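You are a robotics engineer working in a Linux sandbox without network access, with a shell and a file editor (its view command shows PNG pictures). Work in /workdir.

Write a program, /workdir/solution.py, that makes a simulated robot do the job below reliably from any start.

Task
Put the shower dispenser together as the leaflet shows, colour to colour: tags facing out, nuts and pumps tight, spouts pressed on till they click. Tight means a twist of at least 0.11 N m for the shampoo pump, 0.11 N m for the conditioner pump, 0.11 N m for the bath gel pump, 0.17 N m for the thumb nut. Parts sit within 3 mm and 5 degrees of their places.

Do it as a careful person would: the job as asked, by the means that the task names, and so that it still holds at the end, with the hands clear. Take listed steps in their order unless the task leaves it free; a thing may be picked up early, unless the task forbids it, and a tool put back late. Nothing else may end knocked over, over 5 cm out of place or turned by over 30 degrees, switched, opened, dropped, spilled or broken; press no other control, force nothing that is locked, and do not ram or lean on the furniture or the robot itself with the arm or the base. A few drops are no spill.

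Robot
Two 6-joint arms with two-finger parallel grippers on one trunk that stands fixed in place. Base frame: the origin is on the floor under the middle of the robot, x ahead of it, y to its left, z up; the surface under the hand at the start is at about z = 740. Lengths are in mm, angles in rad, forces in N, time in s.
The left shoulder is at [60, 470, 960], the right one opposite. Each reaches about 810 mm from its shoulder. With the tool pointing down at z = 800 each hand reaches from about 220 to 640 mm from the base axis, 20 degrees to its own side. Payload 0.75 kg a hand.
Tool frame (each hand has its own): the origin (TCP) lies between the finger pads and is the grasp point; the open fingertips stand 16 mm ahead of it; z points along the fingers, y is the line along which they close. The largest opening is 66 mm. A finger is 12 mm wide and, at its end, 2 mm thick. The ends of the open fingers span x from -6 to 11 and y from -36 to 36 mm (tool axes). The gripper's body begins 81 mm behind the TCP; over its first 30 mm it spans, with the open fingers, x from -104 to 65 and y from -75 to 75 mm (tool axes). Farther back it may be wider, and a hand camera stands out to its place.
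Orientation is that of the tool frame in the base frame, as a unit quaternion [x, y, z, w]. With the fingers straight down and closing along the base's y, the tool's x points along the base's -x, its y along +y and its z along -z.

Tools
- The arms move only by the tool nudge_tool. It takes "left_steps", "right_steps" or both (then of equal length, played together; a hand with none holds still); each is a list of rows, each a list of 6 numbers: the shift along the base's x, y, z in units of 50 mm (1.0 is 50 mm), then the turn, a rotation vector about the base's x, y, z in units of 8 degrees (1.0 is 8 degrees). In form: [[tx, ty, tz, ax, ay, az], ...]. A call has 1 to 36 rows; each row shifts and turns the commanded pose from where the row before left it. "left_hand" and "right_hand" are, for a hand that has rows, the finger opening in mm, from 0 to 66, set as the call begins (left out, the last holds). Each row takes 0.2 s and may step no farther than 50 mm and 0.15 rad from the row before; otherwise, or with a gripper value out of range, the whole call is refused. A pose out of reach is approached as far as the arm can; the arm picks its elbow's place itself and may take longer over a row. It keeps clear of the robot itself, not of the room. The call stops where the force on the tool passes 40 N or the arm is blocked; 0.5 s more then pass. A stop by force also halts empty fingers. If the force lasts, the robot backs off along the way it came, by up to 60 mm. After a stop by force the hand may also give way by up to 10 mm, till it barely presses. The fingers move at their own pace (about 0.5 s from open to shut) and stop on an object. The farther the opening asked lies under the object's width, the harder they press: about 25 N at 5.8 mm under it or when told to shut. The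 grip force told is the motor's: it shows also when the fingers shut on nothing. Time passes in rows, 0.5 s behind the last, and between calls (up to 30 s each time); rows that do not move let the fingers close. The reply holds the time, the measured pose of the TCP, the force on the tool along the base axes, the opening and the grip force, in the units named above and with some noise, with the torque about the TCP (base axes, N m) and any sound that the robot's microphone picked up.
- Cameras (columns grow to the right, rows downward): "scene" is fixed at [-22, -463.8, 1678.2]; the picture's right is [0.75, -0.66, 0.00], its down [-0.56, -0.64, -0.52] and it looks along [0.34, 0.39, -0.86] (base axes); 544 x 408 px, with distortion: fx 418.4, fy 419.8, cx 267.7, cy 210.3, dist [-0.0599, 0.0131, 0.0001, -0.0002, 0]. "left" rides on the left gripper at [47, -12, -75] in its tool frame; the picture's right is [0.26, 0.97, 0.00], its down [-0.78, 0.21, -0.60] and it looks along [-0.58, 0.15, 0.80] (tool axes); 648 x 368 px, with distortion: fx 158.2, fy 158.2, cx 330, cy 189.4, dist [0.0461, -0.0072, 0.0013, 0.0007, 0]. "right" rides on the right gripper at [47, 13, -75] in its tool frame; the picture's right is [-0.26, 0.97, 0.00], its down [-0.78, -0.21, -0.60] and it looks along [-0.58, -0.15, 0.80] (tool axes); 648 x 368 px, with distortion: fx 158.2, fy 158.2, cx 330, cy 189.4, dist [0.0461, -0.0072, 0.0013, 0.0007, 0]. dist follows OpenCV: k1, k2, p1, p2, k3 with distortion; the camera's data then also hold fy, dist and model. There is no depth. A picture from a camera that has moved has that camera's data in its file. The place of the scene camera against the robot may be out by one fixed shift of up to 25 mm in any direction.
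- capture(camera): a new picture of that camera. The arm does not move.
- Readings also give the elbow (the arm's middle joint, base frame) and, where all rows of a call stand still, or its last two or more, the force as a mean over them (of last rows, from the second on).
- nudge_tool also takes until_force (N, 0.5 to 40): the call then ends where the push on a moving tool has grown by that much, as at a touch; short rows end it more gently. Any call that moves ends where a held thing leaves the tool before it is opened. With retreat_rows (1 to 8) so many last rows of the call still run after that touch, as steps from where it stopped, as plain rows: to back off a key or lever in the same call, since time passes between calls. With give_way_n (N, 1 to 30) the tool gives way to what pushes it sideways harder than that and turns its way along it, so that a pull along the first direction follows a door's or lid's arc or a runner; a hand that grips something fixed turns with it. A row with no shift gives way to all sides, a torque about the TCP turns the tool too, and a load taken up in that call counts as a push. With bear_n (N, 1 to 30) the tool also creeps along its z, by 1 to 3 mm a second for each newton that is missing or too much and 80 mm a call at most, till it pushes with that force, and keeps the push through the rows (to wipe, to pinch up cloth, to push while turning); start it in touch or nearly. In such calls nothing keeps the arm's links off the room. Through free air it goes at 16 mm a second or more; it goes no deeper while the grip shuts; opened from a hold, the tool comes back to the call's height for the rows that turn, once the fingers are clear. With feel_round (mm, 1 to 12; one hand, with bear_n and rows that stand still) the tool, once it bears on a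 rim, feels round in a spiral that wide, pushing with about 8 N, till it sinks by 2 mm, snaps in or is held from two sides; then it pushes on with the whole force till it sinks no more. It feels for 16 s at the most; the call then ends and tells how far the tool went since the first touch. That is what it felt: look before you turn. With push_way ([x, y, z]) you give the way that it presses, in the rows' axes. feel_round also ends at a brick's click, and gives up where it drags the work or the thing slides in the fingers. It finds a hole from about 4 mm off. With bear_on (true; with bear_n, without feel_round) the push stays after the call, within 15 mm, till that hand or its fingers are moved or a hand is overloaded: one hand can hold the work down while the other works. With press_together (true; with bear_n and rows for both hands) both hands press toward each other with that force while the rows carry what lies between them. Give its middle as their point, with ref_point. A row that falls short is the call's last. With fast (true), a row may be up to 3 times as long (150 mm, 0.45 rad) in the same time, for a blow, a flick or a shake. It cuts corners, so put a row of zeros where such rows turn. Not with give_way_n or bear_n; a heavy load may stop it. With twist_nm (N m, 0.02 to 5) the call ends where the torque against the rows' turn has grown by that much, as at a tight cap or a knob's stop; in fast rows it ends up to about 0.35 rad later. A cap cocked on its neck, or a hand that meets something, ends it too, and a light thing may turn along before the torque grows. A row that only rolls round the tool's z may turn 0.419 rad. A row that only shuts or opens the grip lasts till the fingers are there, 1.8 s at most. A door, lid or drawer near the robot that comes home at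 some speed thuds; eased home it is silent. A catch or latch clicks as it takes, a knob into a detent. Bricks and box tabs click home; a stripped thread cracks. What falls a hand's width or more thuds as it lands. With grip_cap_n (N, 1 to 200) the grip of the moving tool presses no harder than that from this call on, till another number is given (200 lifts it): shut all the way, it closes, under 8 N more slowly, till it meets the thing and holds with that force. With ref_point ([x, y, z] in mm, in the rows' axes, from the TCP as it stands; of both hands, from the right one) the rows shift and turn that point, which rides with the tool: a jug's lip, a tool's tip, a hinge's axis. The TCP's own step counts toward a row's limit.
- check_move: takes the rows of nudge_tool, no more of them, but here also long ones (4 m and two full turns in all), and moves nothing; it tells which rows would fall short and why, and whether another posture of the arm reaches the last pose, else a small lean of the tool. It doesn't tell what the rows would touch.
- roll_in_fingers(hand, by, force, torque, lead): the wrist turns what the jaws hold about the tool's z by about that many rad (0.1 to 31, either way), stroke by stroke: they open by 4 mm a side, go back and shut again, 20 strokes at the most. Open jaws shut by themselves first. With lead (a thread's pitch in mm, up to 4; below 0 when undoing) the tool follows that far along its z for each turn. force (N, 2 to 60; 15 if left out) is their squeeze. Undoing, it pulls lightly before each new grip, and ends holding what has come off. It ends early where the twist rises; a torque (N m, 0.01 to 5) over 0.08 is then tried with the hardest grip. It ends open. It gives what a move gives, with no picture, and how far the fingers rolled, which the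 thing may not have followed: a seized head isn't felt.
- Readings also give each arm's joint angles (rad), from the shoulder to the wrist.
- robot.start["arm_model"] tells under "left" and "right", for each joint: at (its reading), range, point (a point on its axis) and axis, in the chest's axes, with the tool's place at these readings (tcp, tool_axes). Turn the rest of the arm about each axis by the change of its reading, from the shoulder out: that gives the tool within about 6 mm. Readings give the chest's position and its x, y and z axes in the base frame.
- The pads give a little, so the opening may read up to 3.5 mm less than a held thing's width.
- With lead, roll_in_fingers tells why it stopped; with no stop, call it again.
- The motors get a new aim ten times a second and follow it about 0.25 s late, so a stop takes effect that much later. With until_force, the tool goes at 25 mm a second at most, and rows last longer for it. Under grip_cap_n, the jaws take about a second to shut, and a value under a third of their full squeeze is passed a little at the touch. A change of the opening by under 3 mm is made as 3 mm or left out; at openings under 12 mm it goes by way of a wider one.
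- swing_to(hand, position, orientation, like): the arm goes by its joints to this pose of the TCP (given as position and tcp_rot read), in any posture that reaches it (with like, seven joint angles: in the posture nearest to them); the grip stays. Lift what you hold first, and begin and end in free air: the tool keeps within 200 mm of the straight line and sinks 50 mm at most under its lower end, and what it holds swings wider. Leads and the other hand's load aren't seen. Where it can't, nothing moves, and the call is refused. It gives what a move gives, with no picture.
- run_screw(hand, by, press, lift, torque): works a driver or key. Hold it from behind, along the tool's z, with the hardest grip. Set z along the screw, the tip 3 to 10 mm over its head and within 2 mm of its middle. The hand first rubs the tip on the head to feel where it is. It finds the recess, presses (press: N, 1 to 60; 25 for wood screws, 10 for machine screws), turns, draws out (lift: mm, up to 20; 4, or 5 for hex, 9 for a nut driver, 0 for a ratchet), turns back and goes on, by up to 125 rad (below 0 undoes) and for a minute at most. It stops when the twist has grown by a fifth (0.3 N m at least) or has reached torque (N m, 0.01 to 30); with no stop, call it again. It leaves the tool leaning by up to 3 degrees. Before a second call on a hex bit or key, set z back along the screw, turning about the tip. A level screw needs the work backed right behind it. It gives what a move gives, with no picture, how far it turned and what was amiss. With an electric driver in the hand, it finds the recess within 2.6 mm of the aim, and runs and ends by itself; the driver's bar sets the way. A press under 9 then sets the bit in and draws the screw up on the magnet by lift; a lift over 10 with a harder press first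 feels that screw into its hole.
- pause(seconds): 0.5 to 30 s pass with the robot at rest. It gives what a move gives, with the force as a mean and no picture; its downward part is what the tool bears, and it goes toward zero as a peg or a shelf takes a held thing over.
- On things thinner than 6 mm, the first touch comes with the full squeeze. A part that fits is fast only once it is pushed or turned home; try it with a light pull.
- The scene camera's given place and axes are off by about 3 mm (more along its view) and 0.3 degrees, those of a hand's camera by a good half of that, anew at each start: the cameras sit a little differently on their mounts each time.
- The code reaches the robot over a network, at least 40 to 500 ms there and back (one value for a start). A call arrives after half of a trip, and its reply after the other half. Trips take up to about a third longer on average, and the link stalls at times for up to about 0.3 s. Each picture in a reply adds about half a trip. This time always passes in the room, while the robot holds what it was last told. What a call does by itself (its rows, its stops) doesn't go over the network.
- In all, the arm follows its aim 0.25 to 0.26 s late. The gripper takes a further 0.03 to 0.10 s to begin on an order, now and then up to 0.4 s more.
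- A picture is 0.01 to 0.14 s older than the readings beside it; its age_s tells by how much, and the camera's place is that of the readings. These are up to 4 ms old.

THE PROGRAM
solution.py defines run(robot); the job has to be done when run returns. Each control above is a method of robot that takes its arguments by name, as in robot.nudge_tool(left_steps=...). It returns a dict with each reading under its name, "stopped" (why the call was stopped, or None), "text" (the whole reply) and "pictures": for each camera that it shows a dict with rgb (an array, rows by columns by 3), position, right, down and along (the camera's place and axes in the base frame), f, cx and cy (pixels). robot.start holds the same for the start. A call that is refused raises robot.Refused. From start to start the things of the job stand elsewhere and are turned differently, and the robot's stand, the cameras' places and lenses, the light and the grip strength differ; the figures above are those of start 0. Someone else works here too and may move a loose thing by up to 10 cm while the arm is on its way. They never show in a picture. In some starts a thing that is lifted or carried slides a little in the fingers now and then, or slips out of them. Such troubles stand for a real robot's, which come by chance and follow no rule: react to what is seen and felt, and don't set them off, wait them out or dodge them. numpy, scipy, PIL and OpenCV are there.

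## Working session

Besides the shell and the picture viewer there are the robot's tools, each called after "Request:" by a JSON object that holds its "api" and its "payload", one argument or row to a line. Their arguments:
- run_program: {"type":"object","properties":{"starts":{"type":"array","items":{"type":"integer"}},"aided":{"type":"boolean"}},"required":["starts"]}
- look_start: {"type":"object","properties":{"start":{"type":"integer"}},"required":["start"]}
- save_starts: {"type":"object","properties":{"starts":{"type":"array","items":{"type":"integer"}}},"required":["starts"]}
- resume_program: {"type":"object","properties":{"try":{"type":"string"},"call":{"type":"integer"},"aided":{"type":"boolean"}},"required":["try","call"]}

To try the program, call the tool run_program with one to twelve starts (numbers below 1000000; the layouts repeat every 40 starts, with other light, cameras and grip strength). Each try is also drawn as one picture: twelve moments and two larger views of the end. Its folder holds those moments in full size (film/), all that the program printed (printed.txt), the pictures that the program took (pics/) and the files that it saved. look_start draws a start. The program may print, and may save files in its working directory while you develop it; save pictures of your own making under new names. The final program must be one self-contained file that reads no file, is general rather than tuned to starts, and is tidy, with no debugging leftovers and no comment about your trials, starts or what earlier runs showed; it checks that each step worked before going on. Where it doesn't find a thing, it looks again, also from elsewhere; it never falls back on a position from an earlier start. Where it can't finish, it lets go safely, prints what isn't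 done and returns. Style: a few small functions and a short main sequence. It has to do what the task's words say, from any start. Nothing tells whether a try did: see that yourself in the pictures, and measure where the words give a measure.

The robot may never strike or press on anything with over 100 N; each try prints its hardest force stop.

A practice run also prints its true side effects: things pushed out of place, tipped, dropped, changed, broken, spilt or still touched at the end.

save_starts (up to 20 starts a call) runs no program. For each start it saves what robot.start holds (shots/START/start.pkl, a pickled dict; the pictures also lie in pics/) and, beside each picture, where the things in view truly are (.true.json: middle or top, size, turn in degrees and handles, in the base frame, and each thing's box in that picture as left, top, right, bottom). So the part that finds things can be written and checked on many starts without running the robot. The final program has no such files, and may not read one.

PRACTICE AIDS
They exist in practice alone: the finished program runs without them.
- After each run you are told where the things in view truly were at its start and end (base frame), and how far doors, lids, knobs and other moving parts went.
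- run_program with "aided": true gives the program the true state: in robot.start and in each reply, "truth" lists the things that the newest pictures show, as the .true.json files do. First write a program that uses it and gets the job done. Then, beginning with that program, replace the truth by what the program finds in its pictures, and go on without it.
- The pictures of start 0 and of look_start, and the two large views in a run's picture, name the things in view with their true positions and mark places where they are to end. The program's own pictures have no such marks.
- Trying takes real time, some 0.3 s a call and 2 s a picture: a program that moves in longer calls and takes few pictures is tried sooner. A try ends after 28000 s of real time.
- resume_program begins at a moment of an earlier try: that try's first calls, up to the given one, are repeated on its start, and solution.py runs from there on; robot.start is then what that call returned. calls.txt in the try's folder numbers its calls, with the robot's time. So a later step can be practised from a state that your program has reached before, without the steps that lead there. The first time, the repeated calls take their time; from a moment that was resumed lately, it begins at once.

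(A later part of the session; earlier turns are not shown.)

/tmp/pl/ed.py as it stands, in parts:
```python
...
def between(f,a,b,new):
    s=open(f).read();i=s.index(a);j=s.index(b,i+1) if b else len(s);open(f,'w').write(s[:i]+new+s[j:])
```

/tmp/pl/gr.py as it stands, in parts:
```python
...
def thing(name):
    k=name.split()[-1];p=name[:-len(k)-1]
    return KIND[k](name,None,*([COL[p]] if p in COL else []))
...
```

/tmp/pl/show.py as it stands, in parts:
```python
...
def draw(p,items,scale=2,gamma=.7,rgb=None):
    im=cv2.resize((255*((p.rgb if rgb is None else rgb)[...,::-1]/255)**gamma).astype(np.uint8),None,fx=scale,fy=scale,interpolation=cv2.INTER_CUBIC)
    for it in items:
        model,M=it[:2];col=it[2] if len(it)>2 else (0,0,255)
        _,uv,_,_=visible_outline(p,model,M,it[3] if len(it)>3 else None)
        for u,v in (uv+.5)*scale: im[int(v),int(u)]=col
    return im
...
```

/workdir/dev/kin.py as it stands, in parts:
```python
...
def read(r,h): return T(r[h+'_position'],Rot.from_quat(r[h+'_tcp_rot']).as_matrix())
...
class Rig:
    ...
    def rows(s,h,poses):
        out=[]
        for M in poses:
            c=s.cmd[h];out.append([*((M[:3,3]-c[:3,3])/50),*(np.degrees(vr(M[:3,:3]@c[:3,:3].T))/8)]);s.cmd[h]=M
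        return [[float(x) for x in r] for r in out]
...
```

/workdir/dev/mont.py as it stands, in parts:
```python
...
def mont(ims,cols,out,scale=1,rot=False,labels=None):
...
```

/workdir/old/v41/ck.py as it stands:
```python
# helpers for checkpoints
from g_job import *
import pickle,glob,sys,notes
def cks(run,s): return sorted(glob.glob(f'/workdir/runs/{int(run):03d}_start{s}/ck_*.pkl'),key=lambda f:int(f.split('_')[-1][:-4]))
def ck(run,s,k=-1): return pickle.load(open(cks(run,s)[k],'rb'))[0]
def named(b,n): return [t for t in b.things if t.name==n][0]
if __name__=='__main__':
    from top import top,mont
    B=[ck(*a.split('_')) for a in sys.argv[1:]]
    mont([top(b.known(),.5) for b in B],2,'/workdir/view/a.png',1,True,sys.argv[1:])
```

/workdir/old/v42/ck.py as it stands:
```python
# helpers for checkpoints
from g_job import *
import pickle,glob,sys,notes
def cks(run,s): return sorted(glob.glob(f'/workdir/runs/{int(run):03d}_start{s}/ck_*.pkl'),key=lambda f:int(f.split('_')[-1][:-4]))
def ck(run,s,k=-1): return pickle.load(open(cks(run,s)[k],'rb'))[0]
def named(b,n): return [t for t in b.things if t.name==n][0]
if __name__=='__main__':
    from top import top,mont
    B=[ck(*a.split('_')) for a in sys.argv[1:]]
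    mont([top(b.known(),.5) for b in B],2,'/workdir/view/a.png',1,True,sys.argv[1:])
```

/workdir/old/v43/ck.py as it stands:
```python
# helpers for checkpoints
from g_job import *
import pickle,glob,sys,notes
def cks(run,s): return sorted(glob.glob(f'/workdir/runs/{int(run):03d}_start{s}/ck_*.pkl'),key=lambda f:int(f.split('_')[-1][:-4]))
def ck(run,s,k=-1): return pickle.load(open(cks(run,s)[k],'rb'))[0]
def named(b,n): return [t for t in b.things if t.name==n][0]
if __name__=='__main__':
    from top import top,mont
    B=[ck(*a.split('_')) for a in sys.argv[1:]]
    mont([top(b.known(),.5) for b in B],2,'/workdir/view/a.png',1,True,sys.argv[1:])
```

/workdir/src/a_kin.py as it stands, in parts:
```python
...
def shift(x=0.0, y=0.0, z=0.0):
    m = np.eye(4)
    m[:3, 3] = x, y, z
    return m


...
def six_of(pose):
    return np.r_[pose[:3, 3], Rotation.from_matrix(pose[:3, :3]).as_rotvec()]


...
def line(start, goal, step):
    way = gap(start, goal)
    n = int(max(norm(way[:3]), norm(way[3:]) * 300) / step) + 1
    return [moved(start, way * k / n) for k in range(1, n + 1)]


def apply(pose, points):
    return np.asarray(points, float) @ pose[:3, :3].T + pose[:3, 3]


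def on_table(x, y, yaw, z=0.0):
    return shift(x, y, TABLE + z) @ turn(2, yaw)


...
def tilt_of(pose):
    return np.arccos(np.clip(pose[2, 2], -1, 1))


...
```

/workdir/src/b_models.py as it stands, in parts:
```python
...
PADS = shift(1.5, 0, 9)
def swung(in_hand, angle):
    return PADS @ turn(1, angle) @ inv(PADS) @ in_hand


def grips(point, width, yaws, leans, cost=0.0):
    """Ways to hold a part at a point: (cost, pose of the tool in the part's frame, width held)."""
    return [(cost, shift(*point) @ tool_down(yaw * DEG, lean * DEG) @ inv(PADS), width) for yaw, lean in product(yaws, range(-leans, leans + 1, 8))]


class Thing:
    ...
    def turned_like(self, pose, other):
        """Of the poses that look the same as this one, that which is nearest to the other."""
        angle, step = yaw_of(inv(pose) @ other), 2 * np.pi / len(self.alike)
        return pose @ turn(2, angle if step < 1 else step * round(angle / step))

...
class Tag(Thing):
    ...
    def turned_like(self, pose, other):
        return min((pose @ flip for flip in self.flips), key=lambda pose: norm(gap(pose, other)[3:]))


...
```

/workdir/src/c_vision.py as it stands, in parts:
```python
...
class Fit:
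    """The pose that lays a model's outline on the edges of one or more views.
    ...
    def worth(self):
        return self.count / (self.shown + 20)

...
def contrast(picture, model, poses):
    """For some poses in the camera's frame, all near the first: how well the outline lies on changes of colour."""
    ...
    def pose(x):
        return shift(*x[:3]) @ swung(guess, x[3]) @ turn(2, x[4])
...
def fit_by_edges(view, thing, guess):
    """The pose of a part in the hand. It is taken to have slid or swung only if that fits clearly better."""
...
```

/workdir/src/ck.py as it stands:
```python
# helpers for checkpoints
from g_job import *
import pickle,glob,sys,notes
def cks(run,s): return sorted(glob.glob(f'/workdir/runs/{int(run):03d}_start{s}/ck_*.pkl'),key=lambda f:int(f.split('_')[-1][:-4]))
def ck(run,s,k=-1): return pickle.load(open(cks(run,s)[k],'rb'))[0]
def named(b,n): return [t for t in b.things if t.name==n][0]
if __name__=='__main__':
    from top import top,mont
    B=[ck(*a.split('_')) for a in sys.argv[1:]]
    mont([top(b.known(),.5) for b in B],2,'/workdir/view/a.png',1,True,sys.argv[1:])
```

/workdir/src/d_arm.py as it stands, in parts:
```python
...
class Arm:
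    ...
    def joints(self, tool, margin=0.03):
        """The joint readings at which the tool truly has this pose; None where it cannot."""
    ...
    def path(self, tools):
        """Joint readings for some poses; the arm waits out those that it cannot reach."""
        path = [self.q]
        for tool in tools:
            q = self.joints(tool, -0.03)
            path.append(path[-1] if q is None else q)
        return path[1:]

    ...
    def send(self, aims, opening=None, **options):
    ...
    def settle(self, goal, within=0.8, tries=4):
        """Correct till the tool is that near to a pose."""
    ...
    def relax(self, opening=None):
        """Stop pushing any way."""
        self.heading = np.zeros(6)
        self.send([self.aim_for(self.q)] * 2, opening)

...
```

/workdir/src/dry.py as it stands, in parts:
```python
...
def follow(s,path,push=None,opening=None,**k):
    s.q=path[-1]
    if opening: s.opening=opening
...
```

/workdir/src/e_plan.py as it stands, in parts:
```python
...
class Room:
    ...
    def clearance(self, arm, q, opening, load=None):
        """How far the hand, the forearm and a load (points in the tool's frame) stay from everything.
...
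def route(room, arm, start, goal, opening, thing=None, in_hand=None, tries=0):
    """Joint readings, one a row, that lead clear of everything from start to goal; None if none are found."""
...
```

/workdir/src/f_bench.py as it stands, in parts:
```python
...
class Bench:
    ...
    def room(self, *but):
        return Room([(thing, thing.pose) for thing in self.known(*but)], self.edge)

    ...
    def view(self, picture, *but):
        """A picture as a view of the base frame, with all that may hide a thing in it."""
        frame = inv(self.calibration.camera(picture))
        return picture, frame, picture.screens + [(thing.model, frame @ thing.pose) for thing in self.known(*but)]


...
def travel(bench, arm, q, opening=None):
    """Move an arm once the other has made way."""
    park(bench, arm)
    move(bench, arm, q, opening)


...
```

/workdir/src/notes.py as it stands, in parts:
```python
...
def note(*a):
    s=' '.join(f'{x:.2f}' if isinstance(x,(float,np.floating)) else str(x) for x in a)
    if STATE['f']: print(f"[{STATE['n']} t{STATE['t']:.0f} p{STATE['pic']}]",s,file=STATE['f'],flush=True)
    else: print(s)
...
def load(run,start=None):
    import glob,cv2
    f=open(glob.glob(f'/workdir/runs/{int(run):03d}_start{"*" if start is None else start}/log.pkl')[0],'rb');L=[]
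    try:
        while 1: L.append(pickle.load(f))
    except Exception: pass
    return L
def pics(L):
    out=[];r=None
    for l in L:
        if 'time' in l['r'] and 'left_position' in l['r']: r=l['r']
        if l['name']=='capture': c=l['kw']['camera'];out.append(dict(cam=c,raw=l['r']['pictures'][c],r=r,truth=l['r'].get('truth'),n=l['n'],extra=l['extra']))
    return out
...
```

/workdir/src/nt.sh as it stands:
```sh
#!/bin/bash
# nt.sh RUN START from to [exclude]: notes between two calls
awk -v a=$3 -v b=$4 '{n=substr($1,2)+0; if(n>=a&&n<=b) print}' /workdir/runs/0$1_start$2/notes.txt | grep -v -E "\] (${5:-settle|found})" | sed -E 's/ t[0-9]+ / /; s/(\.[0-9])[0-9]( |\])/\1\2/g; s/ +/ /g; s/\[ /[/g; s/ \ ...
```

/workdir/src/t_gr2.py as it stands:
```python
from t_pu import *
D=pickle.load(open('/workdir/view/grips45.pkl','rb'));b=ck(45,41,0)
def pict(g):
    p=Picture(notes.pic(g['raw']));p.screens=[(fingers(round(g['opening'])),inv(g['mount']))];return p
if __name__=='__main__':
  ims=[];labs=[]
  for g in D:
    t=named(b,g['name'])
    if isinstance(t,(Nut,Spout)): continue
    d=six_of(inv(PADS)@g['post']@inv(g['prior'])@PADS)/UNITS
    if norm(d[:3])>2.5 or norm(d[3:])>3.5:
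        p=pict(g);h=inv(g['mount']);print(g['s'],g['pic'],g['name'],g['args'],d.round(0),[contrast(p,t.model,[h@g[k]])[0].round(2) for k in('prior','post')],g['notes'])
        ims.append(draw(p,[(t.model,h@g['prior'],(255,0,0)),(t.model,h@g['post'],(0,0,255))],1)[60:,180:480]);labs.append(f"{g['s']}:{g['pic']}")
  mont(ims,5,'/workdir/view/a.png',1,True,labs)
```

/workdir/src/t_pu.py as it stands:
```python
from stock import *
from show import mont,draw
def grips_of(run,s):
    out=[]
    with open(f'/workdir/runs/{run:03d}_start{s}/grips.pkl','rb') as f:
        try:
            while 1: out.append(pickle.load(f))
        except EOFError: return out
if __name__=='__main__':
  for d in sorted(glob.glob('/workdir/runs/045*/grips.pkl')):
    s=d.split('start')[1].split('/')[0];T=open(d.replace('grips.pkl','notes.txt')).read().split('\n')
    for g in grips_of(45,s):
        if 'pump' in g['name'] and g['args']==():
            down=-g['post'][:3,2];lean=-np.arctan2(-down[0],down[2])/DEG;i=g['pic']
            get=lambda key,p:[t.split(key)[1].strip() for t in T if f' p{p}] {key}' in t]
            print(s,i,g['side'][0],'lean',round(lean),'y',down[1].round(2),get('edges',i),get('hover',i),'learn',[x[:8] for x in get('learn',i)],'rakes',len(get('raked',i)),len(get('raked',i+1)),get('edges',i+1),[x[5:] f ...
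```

Request:
{"api": "resume_program", "payload": {
  "try": "046_start118",
  "call": 53,
  "aided": true
}}

```text
start 118: the program ran to its end; ended at 80 s after 1 calls; force stops 0; side effects: none; picture: runs/048_start118/film.png
truly, at the start (base frame, mm): dispenser holder middle [424.0, -6.0, 809.0], turned -92.0 degrees; shampoo refill middle [519.0, 240.0, 809.0], turned -46.0 degrees; shampoo tag middle [442.0, 372.0, 762.0], turned -93.0 degrees; conditioner refill middle [544.0, 138.0, 809.0], turned -33.0 degrees; conditioner tag middle [435.0, 216.0, 762.0], turned -93.0 degrees; bath gel refill middle [700.0, 462.0, 809.0], turned -113.0 degrees; bath gel tag middle [438.0, 294.0, 762.0], turned -93.0 degrees; lock plate middle [311.0, 236.0, 755.0], turned -93.0 degrees; shampoo pump middle [297.0, -89.0, 754.0], turned -74.0 degrees; shampoo spout middle [526.0, -8.0, 750.0], turned 14.0 degrees; conditioner pump middle [609.0, -360.0, 751.0], turned -43.0 degrees; conditioner spout middle [333.0, -234.0, 750.0], turned -42.0 degrees; bath gel pump middle [510.0, -191.0, 753.0], turned -86.0 degrees; bath gel spout middle [599.0, -89.0, 750.0], turned 30.0 degrees; thumb nut middle [289.0, -120.0, 746.0], turned 129.0 degrees; thumb nut middle [438.0, -349.0, 746.0], turned -98.0 degrees
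truly, at the end (base frame, mm): dispenser holder middle [424.0, -6.0, 809.0], turned -92.0 degrees; shampoo refill middle [519.0, 240.0, 809.0], turned -46.0 degrees; shampoo tag middle [442.0, 372.0, 762.0], turned -93.0 degrees; conditioner refill middle [544.0, 138.0, 809.0], turned -33.0 degrees; conditioner tag middle [435.0, 216.0, 762.0], turned -93.0 degrees; bath gel refill middle [700.0, 462.0, 809.0], turned -113.0 degrees; bath gel tag middle [438.0, 294.0, 762.0], turned -93.0 degrees; lock plate middle [311.0, 236.0, 755.0], turned -93.0 degrees; shampoo pump middle [297.0, -89.0, 754.0], turned -74.0 degrees; shampoo spout middle [526.0, -8.0, 750.0], turned 14.0 degrees; conditioner pump middle [609.0, -360.0, 751.0], turned -43.0 degrees; conditioner spout middle [333.0, -234.0, 750.0], turned -42.0 degrees; bath gel pump middle [510.0, -191.0, 753.0], turned -86.0 degrees; bath gel spout middle [599.0, -89.0, 750.0], turned 30.0 degrees; thumb nut middle [289.0, -120.0, 746.0], turned 129.0 degrees; thumb nut middle [438.0, -349.0, 746.0], turned -98.0 degrees
Stopped: the right arm finds no clear way. Not done: shampoo tag, conditioner tag, bath gel tag, shampoo refill, conditioner refill, bath gel refill, lock plate, thumb nut, thumb nut, shampoo pump, conditioner pump, bath gel pump, shampoo spout, conditioner spout, bath gel spout
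```

```bash
cd /workdir/src; grep -E "SHIFT|\] q|Error" ../runs/048_start118/notes.txt | cut -d']' -f2- | sort -s -k2,3
```

```text
(no output)
```

```bash
cd /workdir/src; cat > hook3.py <<'E'
import g_job
from g_job import *
def poses(bench):
    arm=bench.arms[1]
    for q2,q3,q5 in((1.09,.72,1),(1.0,.9,1),(.7,1.55,.8)):
        yield max(([a,q2,q3,0,q5,0] for a in np.arange(-.5,.7,.05)),key=lambda q:bench.room().clearance(arm,np.array(q),40))
def hook(bench):
    arm=bench.arms[1];rng=np.random.default_rng(1)
    for q in poses(bench):
        T=arm.tool(np.array(q))
        travel(bench,arm,arm.joints(shift(z=40)@T),40);note('q',q)
        for k in range(14):
            tool=shift(*rng.normal(size=3)*2)@T
            arm.follow(arm.path(line(arm.tool(),shift(z=40)@tool,25)),opening=40)
            arm.go(shift(z=28)@tool);arm.go(shift(z=3)@tool,15);arm.settle(tool,1.0);before=arm.tool()
            if k%2: arm.relax(0)
            else: arm.send([arm.aim]*2,0)
            note('SHIFT',q[2],k%2,gap(before,arm.tool())[:3],'miss',gap(tool,arm.tool())[:3])
g_job.assemble=hook
E
python3 - <<'E'
from ck import *
import hook3
b=ck(46,118,0);a=b.arms[1]
for q in hook3.poses(b):
    T=a.tool(np.array(q));print(q,T[:3,3],b.room().clearance(a,np.array(q),40),bool(route(b.room(),a,a.q,a.joints(shift(z=40)@T),40)))
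E
```

```text
[np.float64(-0.5), 1.09, 0.72, 0, 1, 0] [ 632.92 -778.46  783.34] 30.0 True
[np.float64(-0.5), 1.0, 0.9, 0, 1, 0] [ 603.03 -763.01  778.4 ] 30.0 True
[np.float64(-0.5), 0.7, 1.55, 0, 0.8, 0] [ 492.14 -703.93  761.5 ] 17.930288724225534 True
```

```bash
cd /workdir/src; sed -i 's/np.arange(-.5,.7,.05)/np.arange(-.2,.7,.05)/; s/(.7,1.55,.8)/(.66,1.55,.8)/' hook3.py; python3 - <<'E'
from ck import *
import hook3
b=ck(46,118,0);a=b.arms[1]
for q in hook3.poses(b):
    T=a.tool(np.array(q));print(q,T[:3,3],b.room().clearance(a,np.array(q),40),bool(route(b.room(),a,a.q,a.joints(shift(z=40)@T),40)))
E
```

```text
[np.float64(-5.551115123125783e-17), 1.09, 0.72, 0, 1, 0] [ 710.57 -465.51  783.  ] 30.0 True
[np.float64(-5.551115123125783e-17), 1.0, 0.9, 0, 1, 0] [ 676.93 -466.28  778.08] 30.0 True
[np.float64(-0.2), 0.66, 1.55, 0, 0.8, 0] [ 549.4  -566.77  781.18] 30.0 True
```

Request:
{"api": "resume_program", "payload": {
  "try": "046_start118",
  "call": 53,
  "aided": true
}}

```text
start 118: the program ran to its end; ended at 374 s after 268 calls; force stops 0; side effects: none; picture: runs/049_start118/film.png
truly, at the start (base frame, mm): dispenser holder middle [424.0, -6.0, 809.0], turned -92.0 degrees; shampoo refill middle [519.0, 240.0, 809.0], turned -46.0 degrees; shampoo tag middle [442.0, 372.0, 762.0], turned -93.0 degrees; conditioner refill middle [544.0, 138.0, 809.0], turned -33.0 degrees; conditioner tag middle [435.0, 216.0, 762.0], turned -93.0 degrees; bath gel refill middle [700.0, 462.0, 809.0], turned -113.0 degrees; bath gel tag middle [438.0, 294.0, 762.0], turned -93.0 degrees; lock plate middle [311.0, 236.0, 755.0], turned -93.0 degrees; shampoo pump middle [297.0, -89.0, 754.0], turned -74.0 degrees; shampoo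 spout middle [526.0, -8.0, 750.0], turned 14.0 degrees; conditioner pump middle [609.0, -360.0, 751.0], turned -43.0 degrees; conditioner spout middle [333.0, -234.0, 750.0], turned -42.0 degrees; bath gel pump middle [510.0, -191.0, 753.0], turned -86.0 degrees; bath gel spout middle [599.0, -89.0, 750.0], turned 30.0 degrees; thumb nut middle [289.0, -120.0, 746.0], turned 129.0 degrees; thumb nut middle [438.0, -349.0, 746.0], turned -98.0 degrees
truly, at the end (base frame, mm): dispenser holder middle [424.0, -6.0, 809.0], turned -92.0 degrees; shampoo refill middle [519.0, 240.0, 809.0], turned -46.0 degrees; shampoo tag middle [442.0, 372.0, 762.0], turned -93.0 degrees; conditioner refill middle [544.0, 138.0, 809.0], turned -33.0 degrees; conditioner tag middle [435.0, 216.0, 762.0], turned -93.0 degrees; bath gel refill middle [700.0, 462.0, 809.0], turned -113.0 degrees; bath gel tag middle [438.0, 294.0, 762.0], turned -93.0 degrees; lock plate middle [311.0, 236.0, 755.0], turned -93.0 degrees; shampoo pump middle [297.0, -89.0, 754.0], turned -74.0 degrees; shampoo spout middle [526.0, -8.0, 750.0], turned 14.0 degrees; conditioner pump middle [609.0, -360.0, 751.0], turned -43.0 degrees; conditioner spout middle [333.0, -234.0, 750.0], turned -42.0 degrees; bath gel pump middle [510.0, -191.0, 753.0], turned -86.0 degrees; bath gel spout middle [599.0, -89.0, 750.0], turned 30.0 degrees; thumb nut middle [289.0, -120.0, 746.0], turned 129.0 degrees; thumb nut middle [438.0, -349.0, 746.0], turned -98.0 degrees
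```

```bash
cd /workdir/src; grep -E "SHIFT|\] q|Error" ../runs/049_start118/notes.txt | cut -d']' -f2- | sort -s -k2,3 | sed -E 's/(\.[0-9])[0-9]/\1/g; s/ +/ /g'
```

```text
 SHIFT 0.7 0 [-0.4 -0.0 0.3] miss [-1.3 0.1 -1.7 ]
 SHIFT 0.7 0 [-0.2 0.1 -0.6 ] miss [-0.7 -0.1 0.0]
 SHIFT 0.7 0 [-0.6 -0.1 -0.8] miss [ 0.7 -0.3 2.4]
 SHIFT 0.7 0 [-0.6 0.5 -1.3] miss [-2.0 1.0 -4.4]
 SHIFT 0.7 0 [-0.0 -0.0 -0.5 ] miss [-0.5 0.0 -1.6]
 SHIFT 0.7 0 [ 0.1 -0.2 0.5] miss [ 1.8 -0.6 3.7]
 SHIFT 0.7 0 [ 0.1 -0.2 0.4] miss [ 2.3 -0.3 2.2]
 SHIFT 0.7 1 [ 0.2 -0.4 2.4] miss [ 0.4 -1.3 1.7]
 SHIFT 0.7 1 [-2. -0.5 -3.6] miss [-2.1 -0.2 -5.4]
 SHIFT 0.7 1 [ 1.7 -0.5 5.1] miss [ 2.9 -0.5 6.4]
 SHIFT 0.7 1 [-1. -0.2 -2.0] miss [-3.6 1.0 -4.7 ]
 SHIFT 0.7 1 [-0.4 0.0 -0.5 ] miss [-3.2 -0.8 -3.0]
 SHIFT 0.7 1 [-2.3 -0.8 -4.3] miss [-2.6 -0.1 -3.6]
 SHIFT 0.7 1 [-0.1 0.2 0.3] miss [ 0.3 1.1 -1.8]
 SHIFT 0.9 0 [0.0 0.3 0.3] miss [ 0.9 -0.0 1.4]
 SHIFT 0.9 0 [-0.1 -0.3 0.4] miss [0.9 0.1 1.5]
 SHIFT 0.9 0 [-0.1 0.5 -0.2] miss [-0.1 0.5 -0.7]
 SHIFT 0.9 0 [-0.4 0.3 -0.2] miss [-1.3 0.6 -0.1]
 SHIFT 0.9 0 [ 0.4 0.2 -0.9 ] miss [0.2 0.6 0.6]
 SHIFT 0.9 0 [-0.2 -0.1 -0.7] miss [ 0.1 -0.7 -2.1]
 SHIFT 0.9 0 [ 0.4 0.3 -0. ] miss [ 0.1 0.6 -0.6]
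 SHIFT 0.9 1 [0.1 1.4 0.7] miss [-0.0 1.2 0. ]
 SHIFT 0.9 1 [-0.5 -0.5 -1.1 ] miss [-1.2 0.0 -0.9]
 SHIFT 0.9 1 [-1.9 0.3 -4.2] miss [-2.5 0.5 -2.5 ]
 SHIFT 0.9 1 [1.6 0.2 1.6] miss [1.2 1.2 1.8]
 SHIFT 0.9 1 [0.0 0.4 0.0] miss [ 0.2 0.7 -1.1]
 SHIFT 0.9 1 [0.4 0.0 0.1] miss [ 1.1 -0.4 0.1]
 SHIFT 0.9 1 [-0.2 -0.0 0.3 ] miss [0.5 0. 0.8]
 SHIFT 1.5 0 [ 1.5 -1.0 0.8] miss [ 1.8 -0.6 1.3]
 SHIFT 1.5 0 [-0.7 0.2 -0.8] miss [-1.5 0.2 -0.4]
 SHIFT 1.5 0 [-0.5 -0.1 -0.6] miss [ 0.3 -0.2 0.2]
 SHIFT 1.5 0 [ 0.6 -0.2 -0.7] miss [ 0.9 0.4 -0.5]
 SHIFT 1.5 0 [-0.2 0.1 -0.3 ] miss [-0.2 0.2 -0.5]
 SHIFT 1.5 0 [0. 0.2 0.5] miss [0.7 0.4 1.8]
 SHIFT 1.5 0 [-0.3 -0.5 -0.2] miss [-0.1 -0.3 1.5]
 SHIFT 1.5 1 [0.8 0.2 0.3] miss [ 0.8 0.5 -0.1 ]
 SHIFT 1.5 1 [ 0.0 0.3 -0.3] miss [-0.5 0.3 -1.4]
 SHIFT 1.5 1 [1.2 0.5 0.1] miss [ 1.2 0.4 -1.1]
 SHIFT 1.5 1 [-0.3 0.1 -0.5] miss [0.1 0.3 0.9]
 SHIFT 1.5 1 [-2.0 0.8 -2.2] miss [-1.7 0.1 -2.9]
 SHIFT 1.5 1 [0.3 0.1 0.1 ] miss [ 0.8 -0.5 -0. ]
 SHIFT 1.5 1 [ 0.2 -0.0 -0.1 ] miss [1.0 0.1 0.2]
 q [np.float64(-0.2), 0.6, 1.5, 0, 0.8, 0]
 q [np.float64(-5.51115123125783e-17), 1.0, 0.9, 0, 1, 0]
 q [np.float64(-5.51115123125783e-17), 1.0, 0.7, 0, 1, 0]
```

```bash
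cd /workdir/src; echo '{}' > cfg.json; export OMP_NUM_THREADS=1; cat /tmp/r1; cat > t_gr.py <<'E'
from t_pu import *
D=[]
for d in sorted(glob.glob('/workdir/runs/04[56]*/grips.pkl')):
    run=int(d.split('/')[3][:3]);s=d.split('start')[1].split('/')[0];P=notes.pics(notes.load(run,s));T=open(d.replace('grips.pkl','notes.txt')).read().split('\n')
    for g in grips_of(run,s):
        g['s']=s;g['raw']=P[g['pic']];g['notes']=[t.split('] ',1)[1] for t in T if f" p{g['pic']}] " in t and t.split('] ')[1].split()[0] in('edges','hover','passed')];D.append(g)
pickle.dump(D,open('/workdir/view/grips45.pkl','wb'));print(len(D))
E
python3 t_gr.py; cat > t_gr3.py <<'E'
from t_gr2 import *
import c_vision,io
notes.STATE['f']=io.StringIO()
def err(g,pose):
    T=tl(g['raw']['truth']);H=g['H'];c=[t for t in T if t['name']==g['name']]
    for t in T:
        if t['name']=='dispenser holder': H=on_table(*t['centre'][:2],t['yaw']*DEG)
    if not c or H is None: return np.zeros(4)*np.nan
    L=inv(g['holder'])@g['tool']@pose
    return np.r_[apply(inv(H),c[0]['centre'])-apply(L,notes.OFF[g['name'].split()[-1]]),c[0]['tilt']-tilt_of(L)/DEG].round(0)
if __name__=='__main__':
  ims=[];labs=[]
  for g in D:
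    t=named(b,g['name'])
    if isinstance(t,(Nut,Spout)): continue
    p=pict(g);h=inv(g['mount'])
    new=fit_by_edges((p,h,p.screens),t,g['prior']) if len(sys.argv)>1 else g['post']
    d,d2=(six_of(inv(PADS)@x@inv(g['prior'])@PADS)/UNITS for x in(g['post'],new))
    if max(norm(d[:3]),norm(d2[:3]))>2.8 or max(norm(d[3:]),norm(d2[3:]))>5:
        print(g['s'],g['pic'],g['name'].split()[-1],{():'hover',(0.15,):'pick'}.get(g['args'],'in'),d[[0,2,4]].round(0),d2[[0,2,4]].round(0),'err prior',err(g,g['prior']),'post',err(g,g['post']),'new',err(g,new))
        if 'pump' not in g['name']: ims.append(draw(p,[(t.model,h@g['prior'],(255,0,0)),(t.model,h@new,(0,0,255))],2)[140:460,480:840]);labs.append(f"{g['s']}:{g['pic']}")
  mont(ims,5,'/workdir/view/a.png',.8,True,labs)
E
python3 t_gr3.py | sed -E 's/\. / /g; s/\.\]/]/g; s/ +/ /g; s/\[ /[/g; s/-0/0/g; s/ new.*//'
```

```text
Stopped: no hand can move the lock plate. Not done: lock plate, thumb nut, thumb nut, shampoo pump, conditioner pump, bath gel pump, shampoo spout, conditioner spout, bath gel spout
114 25
112 52
113 54
111 63
110 62
116 50
118 52
142 54
908
101 81 pump pick [4 5 22] [4 5 22] err prior [-3 0 -26 -20] post [5 1 -4 2]
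102 107 pump hover [-3 5 -8] [-3 5 -8] err prior [1 1 -1 2] post [1 -10 -1 -1]
102 108 pump in [-1 3 0] [-1 3 0] err prior [0 -10 1 9] post [0 -13 2 9]
102 109 pump in [-3 0 25] [-3 0 25] err prior [0 -29 7 27] post [0 -11 5 2]
103 33 tag hover [0 0 -37] [0 0 -37] err prior [-1 -2 -1 -1] post [-1 4 -3 -37]
41 74 pump pick [-1 0 -17] [-1 0 -17] err prior [0 2 0 21] post [-1 2 0 3]
91 99 pump in [2 -1 11] [2 -1 11] err prior [2 3 0 0] post [1 13 0 -9]
93 33 tag in [0 4 0] [0 4 0] err prior [1 0 0 0] post [2 0 4 0]
110 118 pump pick [-3 0 0] [-3 0 0] err prior [-3 5 0 0] post [-1 5 -2 0]
110 119 pump hover [-1 4 6] [-1 4 6] err prior [2 2 -3 -1] post [4 -4 0 -6]
111 60 refill pick [-4 0 1] [-4 0 1] err prior [3 -4 3 1] post [3 -3 0 0]
113 82 pump pick [-4 0 0] [-4 0 0] err prior [-5 5 1 -1] post [-2 3 -1 -1]
114 29 tag pick [2 5 0] [2 5 0] err prior [-3 -1 1 -1] post [1 -3 3 -1]
114 47 tag pick [1 4 0] [1 4 0] err prior [-5 1 -1 0] post [-3 1 4 0]
114 48 tag hover [0 4 -7] [0 4 -7] err prior [1 4 0 4] post [1 4 5 -2]
114 54 refill hover [2 4 5] [2 4 5] err prior [0 -2 2 1] post [0 -8 3 -4]
```

View /workdir/view/a.png

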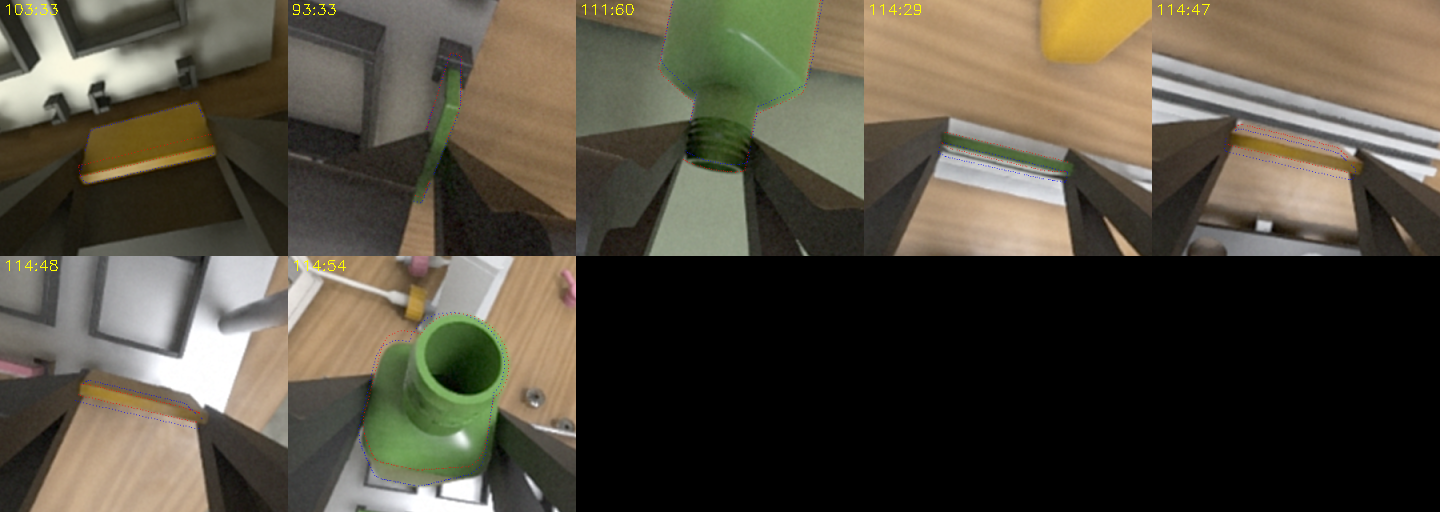

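```bash
cd /workdir/src; export OMP_NUM_THREADS=1; cat > t_gr4.py <<'E'
from t_gr3 import *
def variant(view,thing,guess,slides,zs,pen):
    def sharpness(fit): return contrast(view[0], thing.model, [view[1] @ fit.pose])[0]
    def merit(fit):
        m=six_of(inv(PADS)@fit.pose@inv(guess)@PADS)
        return fit.worth()-pen*(norm(m[:3])+0.6*norm(m[3:])/thing.swing)
    fit, down = Fit([view], thing.model, guess, [1.2, 0.3, 0.4, 0.008, 0.008 + thing.swing / 10, 0.015], about=PADS), -guess[:3, 2]
    for good, swing, steps in ((0.7, 0, [0]), (0.7, thing.swing, [-1, 0, 1]), (0.55, thing.swing, [-6, -5, -4, -3, -2, 2, 3, 4, 5, 6])):
        if fit.share < good:
            guesses = [shift(*slid) @ swung(guess, k * swing) for slid, k in product((0 * down, 4.5 * down, 4.5 * UP)[:slides], steps)]
            fits = [Fit([view], thing.model, other, [2, 0.3, zs, 0.008, 0.008 + swing, 0.015], (8, 6, 4, 3, 2), PADS) for other in guesses]
            fit = max((other for other in fits if merit(other) > merit(fit) + (0.05 if pen else .1) and sharpness(other) > sharpness(fit)), key=merit, default=fit)
    return thing.turned_like(fit.pose, guess) if fit.share > 0.45 else guess
V={'now':(3,.6,0),'none':(1,.6,0),'pen':(3,.6,.03),'nonepen':(1,.6,.02)}
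R={}
for g in D[int(sys.argv[1])::2]:
    t=named(b,g['name'])
    if isinstance(t,(Nut,Spout)) or g['args']!=() or (g['s'],g['pic']) in(('114',30),('114',31),('114',48),('114',49),('114',55)) or 'pump' in g['name'] and int(g['s'])<110: continue
    p=pict(g);h=inv(g['mount']);tip=(0,0,-108*isinstance(t,Pump));W=g['tool']
    ref=min((g['prior'],g['post']),key=lambda x:norm(err(g,x)*[1,1,1,.3]) if np.isfinite(err(g,x)).all() else 0)
    for case,prior in(('same',g['prior']),('slid',g['prior']@shift(z=4.5)),('slidz',shift(z=-4.5)@g['prior']),('swung',swung(g['prior']@shift(z=4.5),.11*(-1)**g['pic']))):
        for v,a in V.items():
            e=apply(W@variant((p,h,p.screens),t,prior,*a),tip)-apply(W@ref,tip);R.setdefault((type(t).__name__,case,v),[]).append((norm(e[:2]),abs(e[2])))
pickle.dump(R,open(f'/tmp/R{sys.argv[1]}','wb'))
E
(python3 t_gr4.py 0 & python3 t_gr4.py 1; wait); python3 - <<'E'
import pickle,numpy as np
A,B=(pickle.load(open(f'/tmp/R{i}','rb')) for i in(0,1));rows={}
for k in A:
    e=np.array(A[k]+B.get(k,[]));rows.setdefault(k[:2],[]).append(f"{k[2]} {e[:,0].mean():.1f} >3:{(e[:,0]>3).sum()} >5:{(e[:,0]>5).sum()} z{(e[:,1]>3).sum()}".ljust(28)+(f' n{len(e)}' if k[2]=='nonepen' else ''))
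for k,v in rows.items(): print(k[0][:4].ljust(4),k[1].ljust(5),*v)
E
```

```text
Tag  same  now 0.5 >3:1 >5:1 z1         none 0.5 >3:1 >5:1 z1        pen 0.3 >3:1 >5:1 z0         nonepen 0.3 >3:1 >5:1 z0     n61
Tag  slid  now 0.8 >3:1 >5:1 z43        none 1.2 >3:4 >5:2 z61       pen 0.8 >3:1 >5:1 z50        nonepen 1.2 >3:4 >5:2 z61    n61
Tag  slidz now 1.0 >3:3 >5:1 z46        none 1.3 >3:4 >5:1 z60       pen 1.1 >3:3 >5:1 z54        nonepen 1.3 >3:4 >5:1 z60    n61
Tag  swung now 2.2 >3:8 >5:0 z31        none 2.3 >3:11 >5:2 z60      pen 2.1 >3:10 >5:0 z51       nonepen 2.3 >3:12 >5:2 z60   n61
Refi same  now 0.5 >3:1 >5:1 z0         none 0.2 >3:0 >5:0 z0        pen 0.2 >3:0 >5:0 z0         nonepen 0.2 >3:0 >5:0 z0     n56
Refi slid  now 0.3 >3:0 >5:0 z4         none 2.4 >3:7 >5:7 z45       pen 0.3 >3:0 >5:0 z5         nonepen 2.7 >3:8 >5:8 z45    n56
Refi slidz now 0.4 >3:1 >5:0 z3         none 4.0 >3:11 >5:9 z46      pen 0.4 >3:1 >5:0 z4         nonepen 3.4 >3:10 >5:8 z45   n56
Refi swung now 1.8 >3:8 >5:8 z1         none 4.1 >3:14 >5:14 z44     pen 1.7 >3:7 >5:7 z1         nonepen 4.1 >3:14 >5:14 z44  n56
Plat same  now 0.1 >3:0 >5:0 z0         none 0.1 >3:0 >5:0 z0        pen 0.1 >3:0 >5:0 z0         nonepen 0.1 >3:0 >5:0 z0     n17
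Plat slid  now 0.5 >3:0 >5:0 z3         none 1.2 >3:0 >5:0 z9        pen 0.7 >3:0 >5:0 z5         nonepen 1.3 >3:0 >5:0 z6     n17
Plat slidz now 0.3 >3:0 >5:0 z1         none 1.3 >3:1 >5:0 z5        pen 0.5 >3:0 >5:0 z2         nonepen 1.2 >3:0 >5:0 z3     n17
Plat swung now 0.1 >3:0 >5:0 z0         none 1.1 >3:0 >5:0 z1        pen 0.2 >3:0 >5:0 z0         nonepen 1.1 >3:0 >5:0 z0     n17
Pump same  now 1.1 >3:1 >5:1 z0         none 0.5 >3:0 >5:0 z0        pen 1.2 >3:1 >5:1 z0         nonepen 1.2 >3:1 >5:1 z0     n22
Pump slid  now 1.1 >3:2 >5:0 z4         none 1.5 >3:2 >5:1 z7        pen 0.9 >3:1 >5:0 z5         nonepen 1.1 >3:1 >5:0 z8     n22
Pump slidz now 2.0 >3:5 >5:2 z0         none 3.7 >3:12 >5:3 z8       pen 2.3 >3:6 >5:3 z2         nonepen 3.6 >3:12 >5:3 z9    n22
Pump swung now 9.7 >3:17 >5:17 z5       none 10.8 >3:19 >5:19 z10    pen 7.7 >3:13 >5:13 z6       nonepen 10.6 >3:19 >5:19 z10 n22
```

```bash
cd /workdir/src; export OMP_NUM_THREADS=1; sed -i "s/def variant(view,thing,guess,slides,zs,pen):/def variant(view,thing,guess,slides,zs,pen,G=.7,gain=.05):/; s/(0.7, thing.swing, \[-1, 0, 1\])/(G, thing.swing, [-1, 0, 1])/; s/(0.05 if pen else .1)/gain/; s/^V=.*/V={'g9':(3,.6,.03,.9),'g9b':(3,.6,.025,.9,.03),'nonepen':(3,.6,.02,.9,.05)}/" t_gr4.py; (python3 t_gr4.py 0 & python3 t_gr4.py 1; wait); python3 - <<'E'
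import pickle,numpy as np
A,B=(pickle.load(open(f'/tmp/R{i}','rb')) for i in(0,1));rows={}
for k in A:
    e=np.array(A[k]+B.get(k,[]));rows.setdefault(k[:2],[]).append(f"{k[2]} {e[:,0].mean():.1f} >3:{(e[:,0]>3).sum()} >5:{(e[:,0]>5).sum()} z{(e[:,1]>3).sum()}".ljust(28)+(f' n{len(e)}' if k[2]=='nonepen' else ''))
for k,v in rows.items(): print(k[0][:4].ljust(4),k[1].ljust(5),*v)
E
```

```text
Tag  same  g9 0.3 >3:1 >5:1 z0          g9b 0.4 >3:1 >5:1 z0         nonepen 0.3 >3:1 >5:1 z0     n61
Tag  slid  g9 0.9 >3:2 >5:1 z50         g9b 1.0 >3:2 >5:1 z48        nonepen 0.9 >3:2 >5:1 z46    n61
Tag  slidz g9 1.1 >3:3 >5:1 z54         g9b 1.2 >3:3 >5:1 z50        nonepen 1.1 >3:4 >5:1 z47    n61
Tag  swung g9 1.9 >3:9 >5:0 z51         g9b 1.5 >3:7 >5:0 z47        nonepen 1.9 >3:9 >5:0 z46    n61
Refi same  g9 0.2 >3:0 >5:0 z0          g9b 0.3 >3:1 >5:0 z0         nonepen 0.3 >3:0 >5:0 z0     n56
Refi slid  g9 0.3 >3:0 >5:0 z4          g9b 0.3 >3:0 >5:0 z1         nonepen 0.3 >3:0 >5:0 z3     n56
Refi slidz g9 0.4 >3:1 >5:0 z2          g9b 0.4 >3:1 >5:0 z2         nonepen 0.4 >3:1 >5:0 z2     n56
Refi swung g9 1.3 >3:5 >5:5 z1          g9b 1.5 >3:6 >5:6 z1         nonepen 1.4 >3:6 >5:6 z1     n56
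Plat same  g9 0.1 >3:0 >5:0 z0          g9b 0.1 >3:0 >5:0 z0         nonepen 0.1 >3:0 >5:0 z0     n17
Plat slid  g9 0.5 >3:0 >5:0 z4          g9b 0.3 >3:0 >5:0 z1         nonepen 0.3 >3:0 >5:0 z2     n17
Plat slidz g9 0.4 >3:0 >5:0 z2          g9b 0.3 >3:0 >5:0 z1         nonepen 0.3 >3:0 >5:0 z1     n17
Plat swung g9 0.2 >3:0 >5:0 z0          g9b 0.1 >3:0 >5:0 z0         nonepen 0.1 >3:0 >5:0 z0     n17
Pump same  g9 1.2 >3:1 >5:1 z0          g9b 1.2 >3:1 >5:1 z0         nonepen 1.2 >3:1 >5:1 z0     n22
Pump slid  g9 0.9 >3:1 >5:0 z5          g9b 1.0 >3:1 >5:0 z3         nonepen 1.1 >3:1 >5:0 z3     n22
Pump slidz g9 2.3 >3:6 >5:3 z2          g9b 2.0 >3:4 >5:1 z1         nonepen 2.0 >3:4 >5:2 z0     n22
Pump swung g9 7.7 >3:13 >5:13 z6        g9b 6.8 >3:11 >5:11 z5       nonepen 7.6 >3:13 >5:13 z5   n22
```

```bash
cd /workdir/src; cat > e.py <<'E'
from ed import *
between('c_vision.py','def fit_by_edges','    note(\'edges\'','''def fit_by_edges(view, thing, guess):
    """The pose of a part in the hand. It is taken to have slid or swung only if that fits clearly better."""
    def sharpness(fit):
        return contrast(view[0], thing.model, [view[1] @ fit.pose])[0]

    def merit(fit):
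        change = six_of(inv(PADS) @ fit.pose @ inv(guess) @ PADS)
        return fit.worth() - 0.025 * norm(change[:3]) - 0.015 * norm(change[3:]) / thing.swing

    fit, down = Fit([view], thing.model, guess, [1.2, 0.3, 0.4, 0.008, 0.008 + thing.swing / 10, 0.015], about=PADS), -guess[:3, 2]
    for good, swing, steps in ((0.7, 0, [0]), (0.9, thing.swing, [-1, 0, 1]), (0.55, thing.swing, [-6, -5, -4, -3, -2, 2, 3, 4, 5, 6])):
        if fit.share < good:
            guesses = [shift(*slid) @ swung(guess, k * swing) for slid, k in product((0 * down, 4.5 * down, 4.5 * UP), steps)]
            fits = [Fit([view], thing.model, other, [2, 0.3, 0.6, 0.008, 0.008 + swing, 0.015], (8, 6, 4, 3, 2), PADS) for other in guesses]
            fit = max((other for other in fits if merit(other) > merit(fit) + 0.04 and sharpness(other) > sharpness(fit)), key=merit, default=fit)
''')
E
cat ed.py; python3 e.py; grep -n -A3 "fit = max((other" c_vision.py | cut -c1-120; for k in tag refill plate pump; do echo $k; grep -h "\] seat .*$k " ../runs/04[56]*/notes.txt | sed -E "s/.*$k ([0-9.]+) ([0-9]+).*/\1/" | sort | head -24 | tr '\n' ' '; echo; done; ./nt.sh 46 110 150 202;  ./nt.sh 46 110 690 702; ./nt.sh 46 114 225 262
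```

```text
def sub(f,a,b):
    s=open(f).read();assert a in s,(f,a);open(f,'w').write(s.replace(a,b))
def between(f,a,b,new):
    s=open(f).read();i=s.index(a);j=s.index(b,i+1) if b else len(s);open(f,'w').write(s[:i]+new+s[j:])
207:            fit = max((other for other in fits if merit(other) > merit(fit) + 0.04 and sharpness(other) > sharpness(
208-    note('edges', fit.share, fit.count)  # DEV
209-    return thing.turned_like(fit.pose, guess) if fit.share > 0.45 else guess
210-
tag
0.00 0.18 0.23 0.39 0.44 0.46 0.50 0.51 0.51 0.54 0.56 0.57 0.59 0.59 0.60 0.60 0.60 0.61 0.61 0.61 0.62 0.62 0.62 0.65 
refill
0.53 0.69 0.70 0.71 0.73 0.77 0.78 0.78 0.79 0.81 0.81 0.81 0.82 0.84 0.84 0.84 0.84 0.84 0.85 0.86 0.87 0.88 0.88 0.88 
plate
0.35 0.36 0.38 0.40 0.41 0.44 0.44 0.51 0.51 0.52 0.52 0.55 0.55 0.58 0.62 0.63 0.65 0.70 0.73 0.75 0.83 0.84 0.91 
pump
0.09 0.11 0.15 0.16 0.21 0.21 0.24 0.24 0.26 0.26 0.27 0.30 0.31 0.35 0.35 0.35 0.37 0.39 0.51 0.53 0.53 0.54 0.57 0.57 
[150 p45] sink [-0.2 -1.4 9.5 -0.1 0.2 -0.0]
[151 p45] raked 1 [0.3 -2.6 9.6 0.2 0.3 0.0]
[152 p45] sink [0.0 -1.2 9.5 -0.4 -0.0 -0.2]
[153 p45] raked 1.3 [-3.0 -5.1 3.8 -0.0 0.7 -0.6]
[156 p45] sink [-1.5 -0.4 -3.9 0.1 0.2 -0.3]
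[157 p45] raked 0.7 [-3.7 -4.6 -3.7 -0.2 0.2 -1.0]
[158 p45] sink [-4.0 -4.2 -3.7 -0.6 0.2 -0.6]
[159 p46] edges 0.2 10
[159 p46] in hand bath gel tag [0. 0. 0. -0. 0. -0.]
[159 p46] passed 0.6 TRUE [0.2 -2.3 4.7] yaw -14 tilt 10
[161 p46] placed TRUE [4.5 -4.1 0.] yaw -15 tilt 10
[162 p47] learn 0.8 602 before [-0.2 -0.0 0.1 -0.0 -0.0 0.0] holder [442.1 50.7 -117.1] chi 1
[162 p47] seat bath gel tag 0.1 16 [-0.1 0.0 -0. -0.0 -0.0 -0.5] TRUE [4.5 -4.1 0.] yaw -15 tilt 10
[164 p48] learn 0.7 376 before [-1.2 -0.1 0.6 -0.3 0.1 0.1] holder [441.8 51.0 -117.0] chi 3
[164 p48] seat bath gel tag 0.0 0 [0.0 0. -0. -0. 0.0 -0.] TRUE [4.5 -4.1 0.] yaw -15 tilt 10
[166 p49] learn 0.7 507 before [-0.6 -0.1 0.1 0.2 -0.0 -0.1] holder [441.8 50.9 -117.0] chi 2
[166 p49] seat bath gel tag 0.2 10 [-0.3 -0.2 -0. 0.0 -0.0 -0.2] TRUE [4.5 -4.1 0.] yaw -15 tilt 10
[169 p50] learn 0.9 664 before [-1.3 -0.6 -0.2 0.3 0.1 0.0] holder [442.4 50.3 -117.0] chi 3
[169 p50] seat bath gel tag 0.3 20 [-0.0 0.0 -0.0 -0.0 -0.1 -0.8] TRUE [4.5 -4.1 0.] yaw -15 tilt 10
[169 p50] TROUBLE the bath gel tag does not sit right
[178 p53] locate bath gel tag 0.6 58 [0.1 -0.2 0.9 0.8 0.2 1.9] TRUE [-1. -2.2 1.8] yaw 4 tilt 10
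[178 p53] ink -1 0.36
[178 p53] chose bath gel tag left 2.3 5 [367.1 4.6 748.] 16.0 0
[180 p54] locate bath gel tag 0.7 43 [0.6 1.1 0.4 -0.1 -0.2 2.6] TRUE [0.4 -2.2 1.3] yaw 1 tilt 10
[187 p54] grasp 5 3.6 32.7 [2.5 0.1 -3.6 -0.4 0.5 0.7]
[189 p55] edges 0.6 40
[189 p55] in hand bath gel tag [-0.2 0.0 -0.0 0.0 0. 0.3]
[191 p56] edges 0.8 48
[191 p56] in hand bath gel tag [-0.0 0.0 -0.0 0.1 -0.0 -0.0]
[191 p56] learn 0.9 311 before [0.1 -1.0 -0.0 0.1 0.0 -0.1] holder [442.7 50.2 -116.9] chi 2
[191 p56] hover TRUE [2.5 -0.9 1.9] yaw -0 tilt 0
[195 p56] sink [0.2 -1.5 12.0 -0.5 -0.0 0.0]
[196 p56] raked 0.7 [0.5 -0. 7.8 0.3 0.2 -0.0]
[199 p56] sink [-0.0 0.1 -1.6 -0.1 0.1 -0.0]
[200 p57] edges 0.7 31
[200 p57] in hand bath gel tag [-0.0 0.0 -0.0 0.0 -0.1 -0.2]
[200 p57] passed 0.1 TRUE [2.6 -0.3 1.9] yaw -0 tilt 0
[202 p57] placed TRUE [0.9 0.8 0.] yaw 0 tilt 0
[690 p120] raked 1.7 [6.4 8. 14.3 0.3 -0.1 -0.3]
[691 p120] sink [0.9 1.3 13.8 0.4 -0.6 -0.3]
[692 p121] edges 0.3 51
[692 p121] in hand bath gel pump [0. -0. 0. 0. 0. 0.]
[692 p121] passed 0.8 TRUE [12.2 -36. 21.] yaw 99 tilt 53
[694 p121] placed TRUE [14.3 -109.9 -90.] yaw 155 tilt 83
[695 p122] learn 0.6 384 before [-0.1 -0.9 -0.3 -0.5 0.2 0.1] holder [443.9 48.9 -116.6] chi 2
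[695 p122] seat bath gel pump 0.2 25 [3.0 -1.0 -0.4 0.3 -0.2 -0.] TRUE [14.3 -109.9 -90.] yaw 155 tilt 83
[697 p123] learn 0.7 804 before [0.8 0.9 0.0 -0.0 0.5 -0.0] holder [444.2 49.4 -116.6] chi 5
[697 p123] seat bath gel pump 0.2 27 [0.3 -1.8 0.1 -0.2 0.1 -0.] TRUE [14.3 -109.9 -90.] yaw 155 tilt 83
[699 p124] learn 0.8 549 before [0.2 -0.8 -0.1 -0.0 0.2 -0.1] holder [444.3 49.6 -116.5] chi 2
[699 p124] seat bath gel pump 0.2 23 [-1.0 -2.4 5.6 0.1 -0.0 -0.] TRUE [14.3 -109.9 -90.] yaw 155 tilt 83
[701 p125] learn 0.5 317 before [-1.0 1.0 1.4 0.5 -0.0 -0.] holder [444.1 49.3 -116.5] chi 4
[701 p125] seat bath gel pump 0.2 27 [3.0 -1.3 -0.8 0.0 0.4 0.] TRUE [14.3 -109.9 -90.] yaw 155 tilt 83
[701 p125] TROUBLE the bath gel pump does not sit right
[226 p48] sink [-2.5 -0.8 7.7 -0.1 0.6 -0.0]
[227 p48] raked 0.7 [-4.0 -2.7 5.2 0.2 0.9 -0.5]
[232 p48] sink [-2.3 -1.8 -4.7 -0.4 0.6 0.0]
[232 p48] TROUBLE the bath gel tag does not go in
[233 p48] chose bath gel tag left 1.3 50.3 [342.7 -89.8 748.] 23.3 0
[235 p49] edges 0.6 59
[235 p49] in hand bath gel tag [0.2 0. 0.0 0.0 0.0 -0.2]
[235 p49] learn 0.9 827 before [-0.0 -0.2 0.0 -0.0 -0.0 -0.0] holder [426.9 -115.9 -165.4] chi 0
[235 p49] hover TRUE [1.4 4.4 5.4] yaw -0 tilt 12
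[242 p49] sink [-0.4 -1.1 5.5 -0.1 0.4 -0.2]
[243 p50] edges 0.8 71
[243 p50] in hand bath gel tag [-0.0 0.0 -0.0 -0.0 -0.0 0.1]
[243 p50] passed 0.4 TRUE [1.2 4.4 5.2] yaw 0 tilt 12
[245 p50] placed TRUE [4.1 12.2 -4.] yaw 0 tilt 47
[246 p51] learn 0.9 805 before [-0.1 0.1 -0.1 -0.0 0. -0.0] holder [426.9 -115.8 -165.4] chi 0
[246 p51] seat bath gel tag 0.4 36 [1.1 -0.2 0.0 0.1 0.3 -0.2] TRUE [4.1 12.2 -4.] yaw 0 tilt 47
[246 p51] ===== shampoo refill real 477
[246 p51] chose shampoo refill left 3.9 46 [500.8 -101.8 748.] 48.0 0
[248 p52] locate shampoo refill 0.9 111 [-0.0 0.5 0.7 0.0 -0.0 0.7] TRUE [5.6 0.2 0.2] yaw -180 tilt 0
[253 p52] grasp 46 45.9 32.6 [0.7 -0.6 -0.0 -0.1 -0.0 0.2]
[255 p53] edges 0.4 67
[255 p53] in hand shampoo refill [-0. -0. 0. 0. 0. -0.]
[257 p54] edges 0.5 86
[257 p54] in hand shampoo refill [1.9 0.5 3.8 0.4 4.6 2.1]
[257 p54] learn 0.8 342 before [-0.3 0.0 0.4 0.0 -0.8 0.0] holder [426.8 -115.7 -165.5] chi 1
[257 p54] hover TRUE [0.7 -7.9 2.4] yaw -179 tilt 1
```

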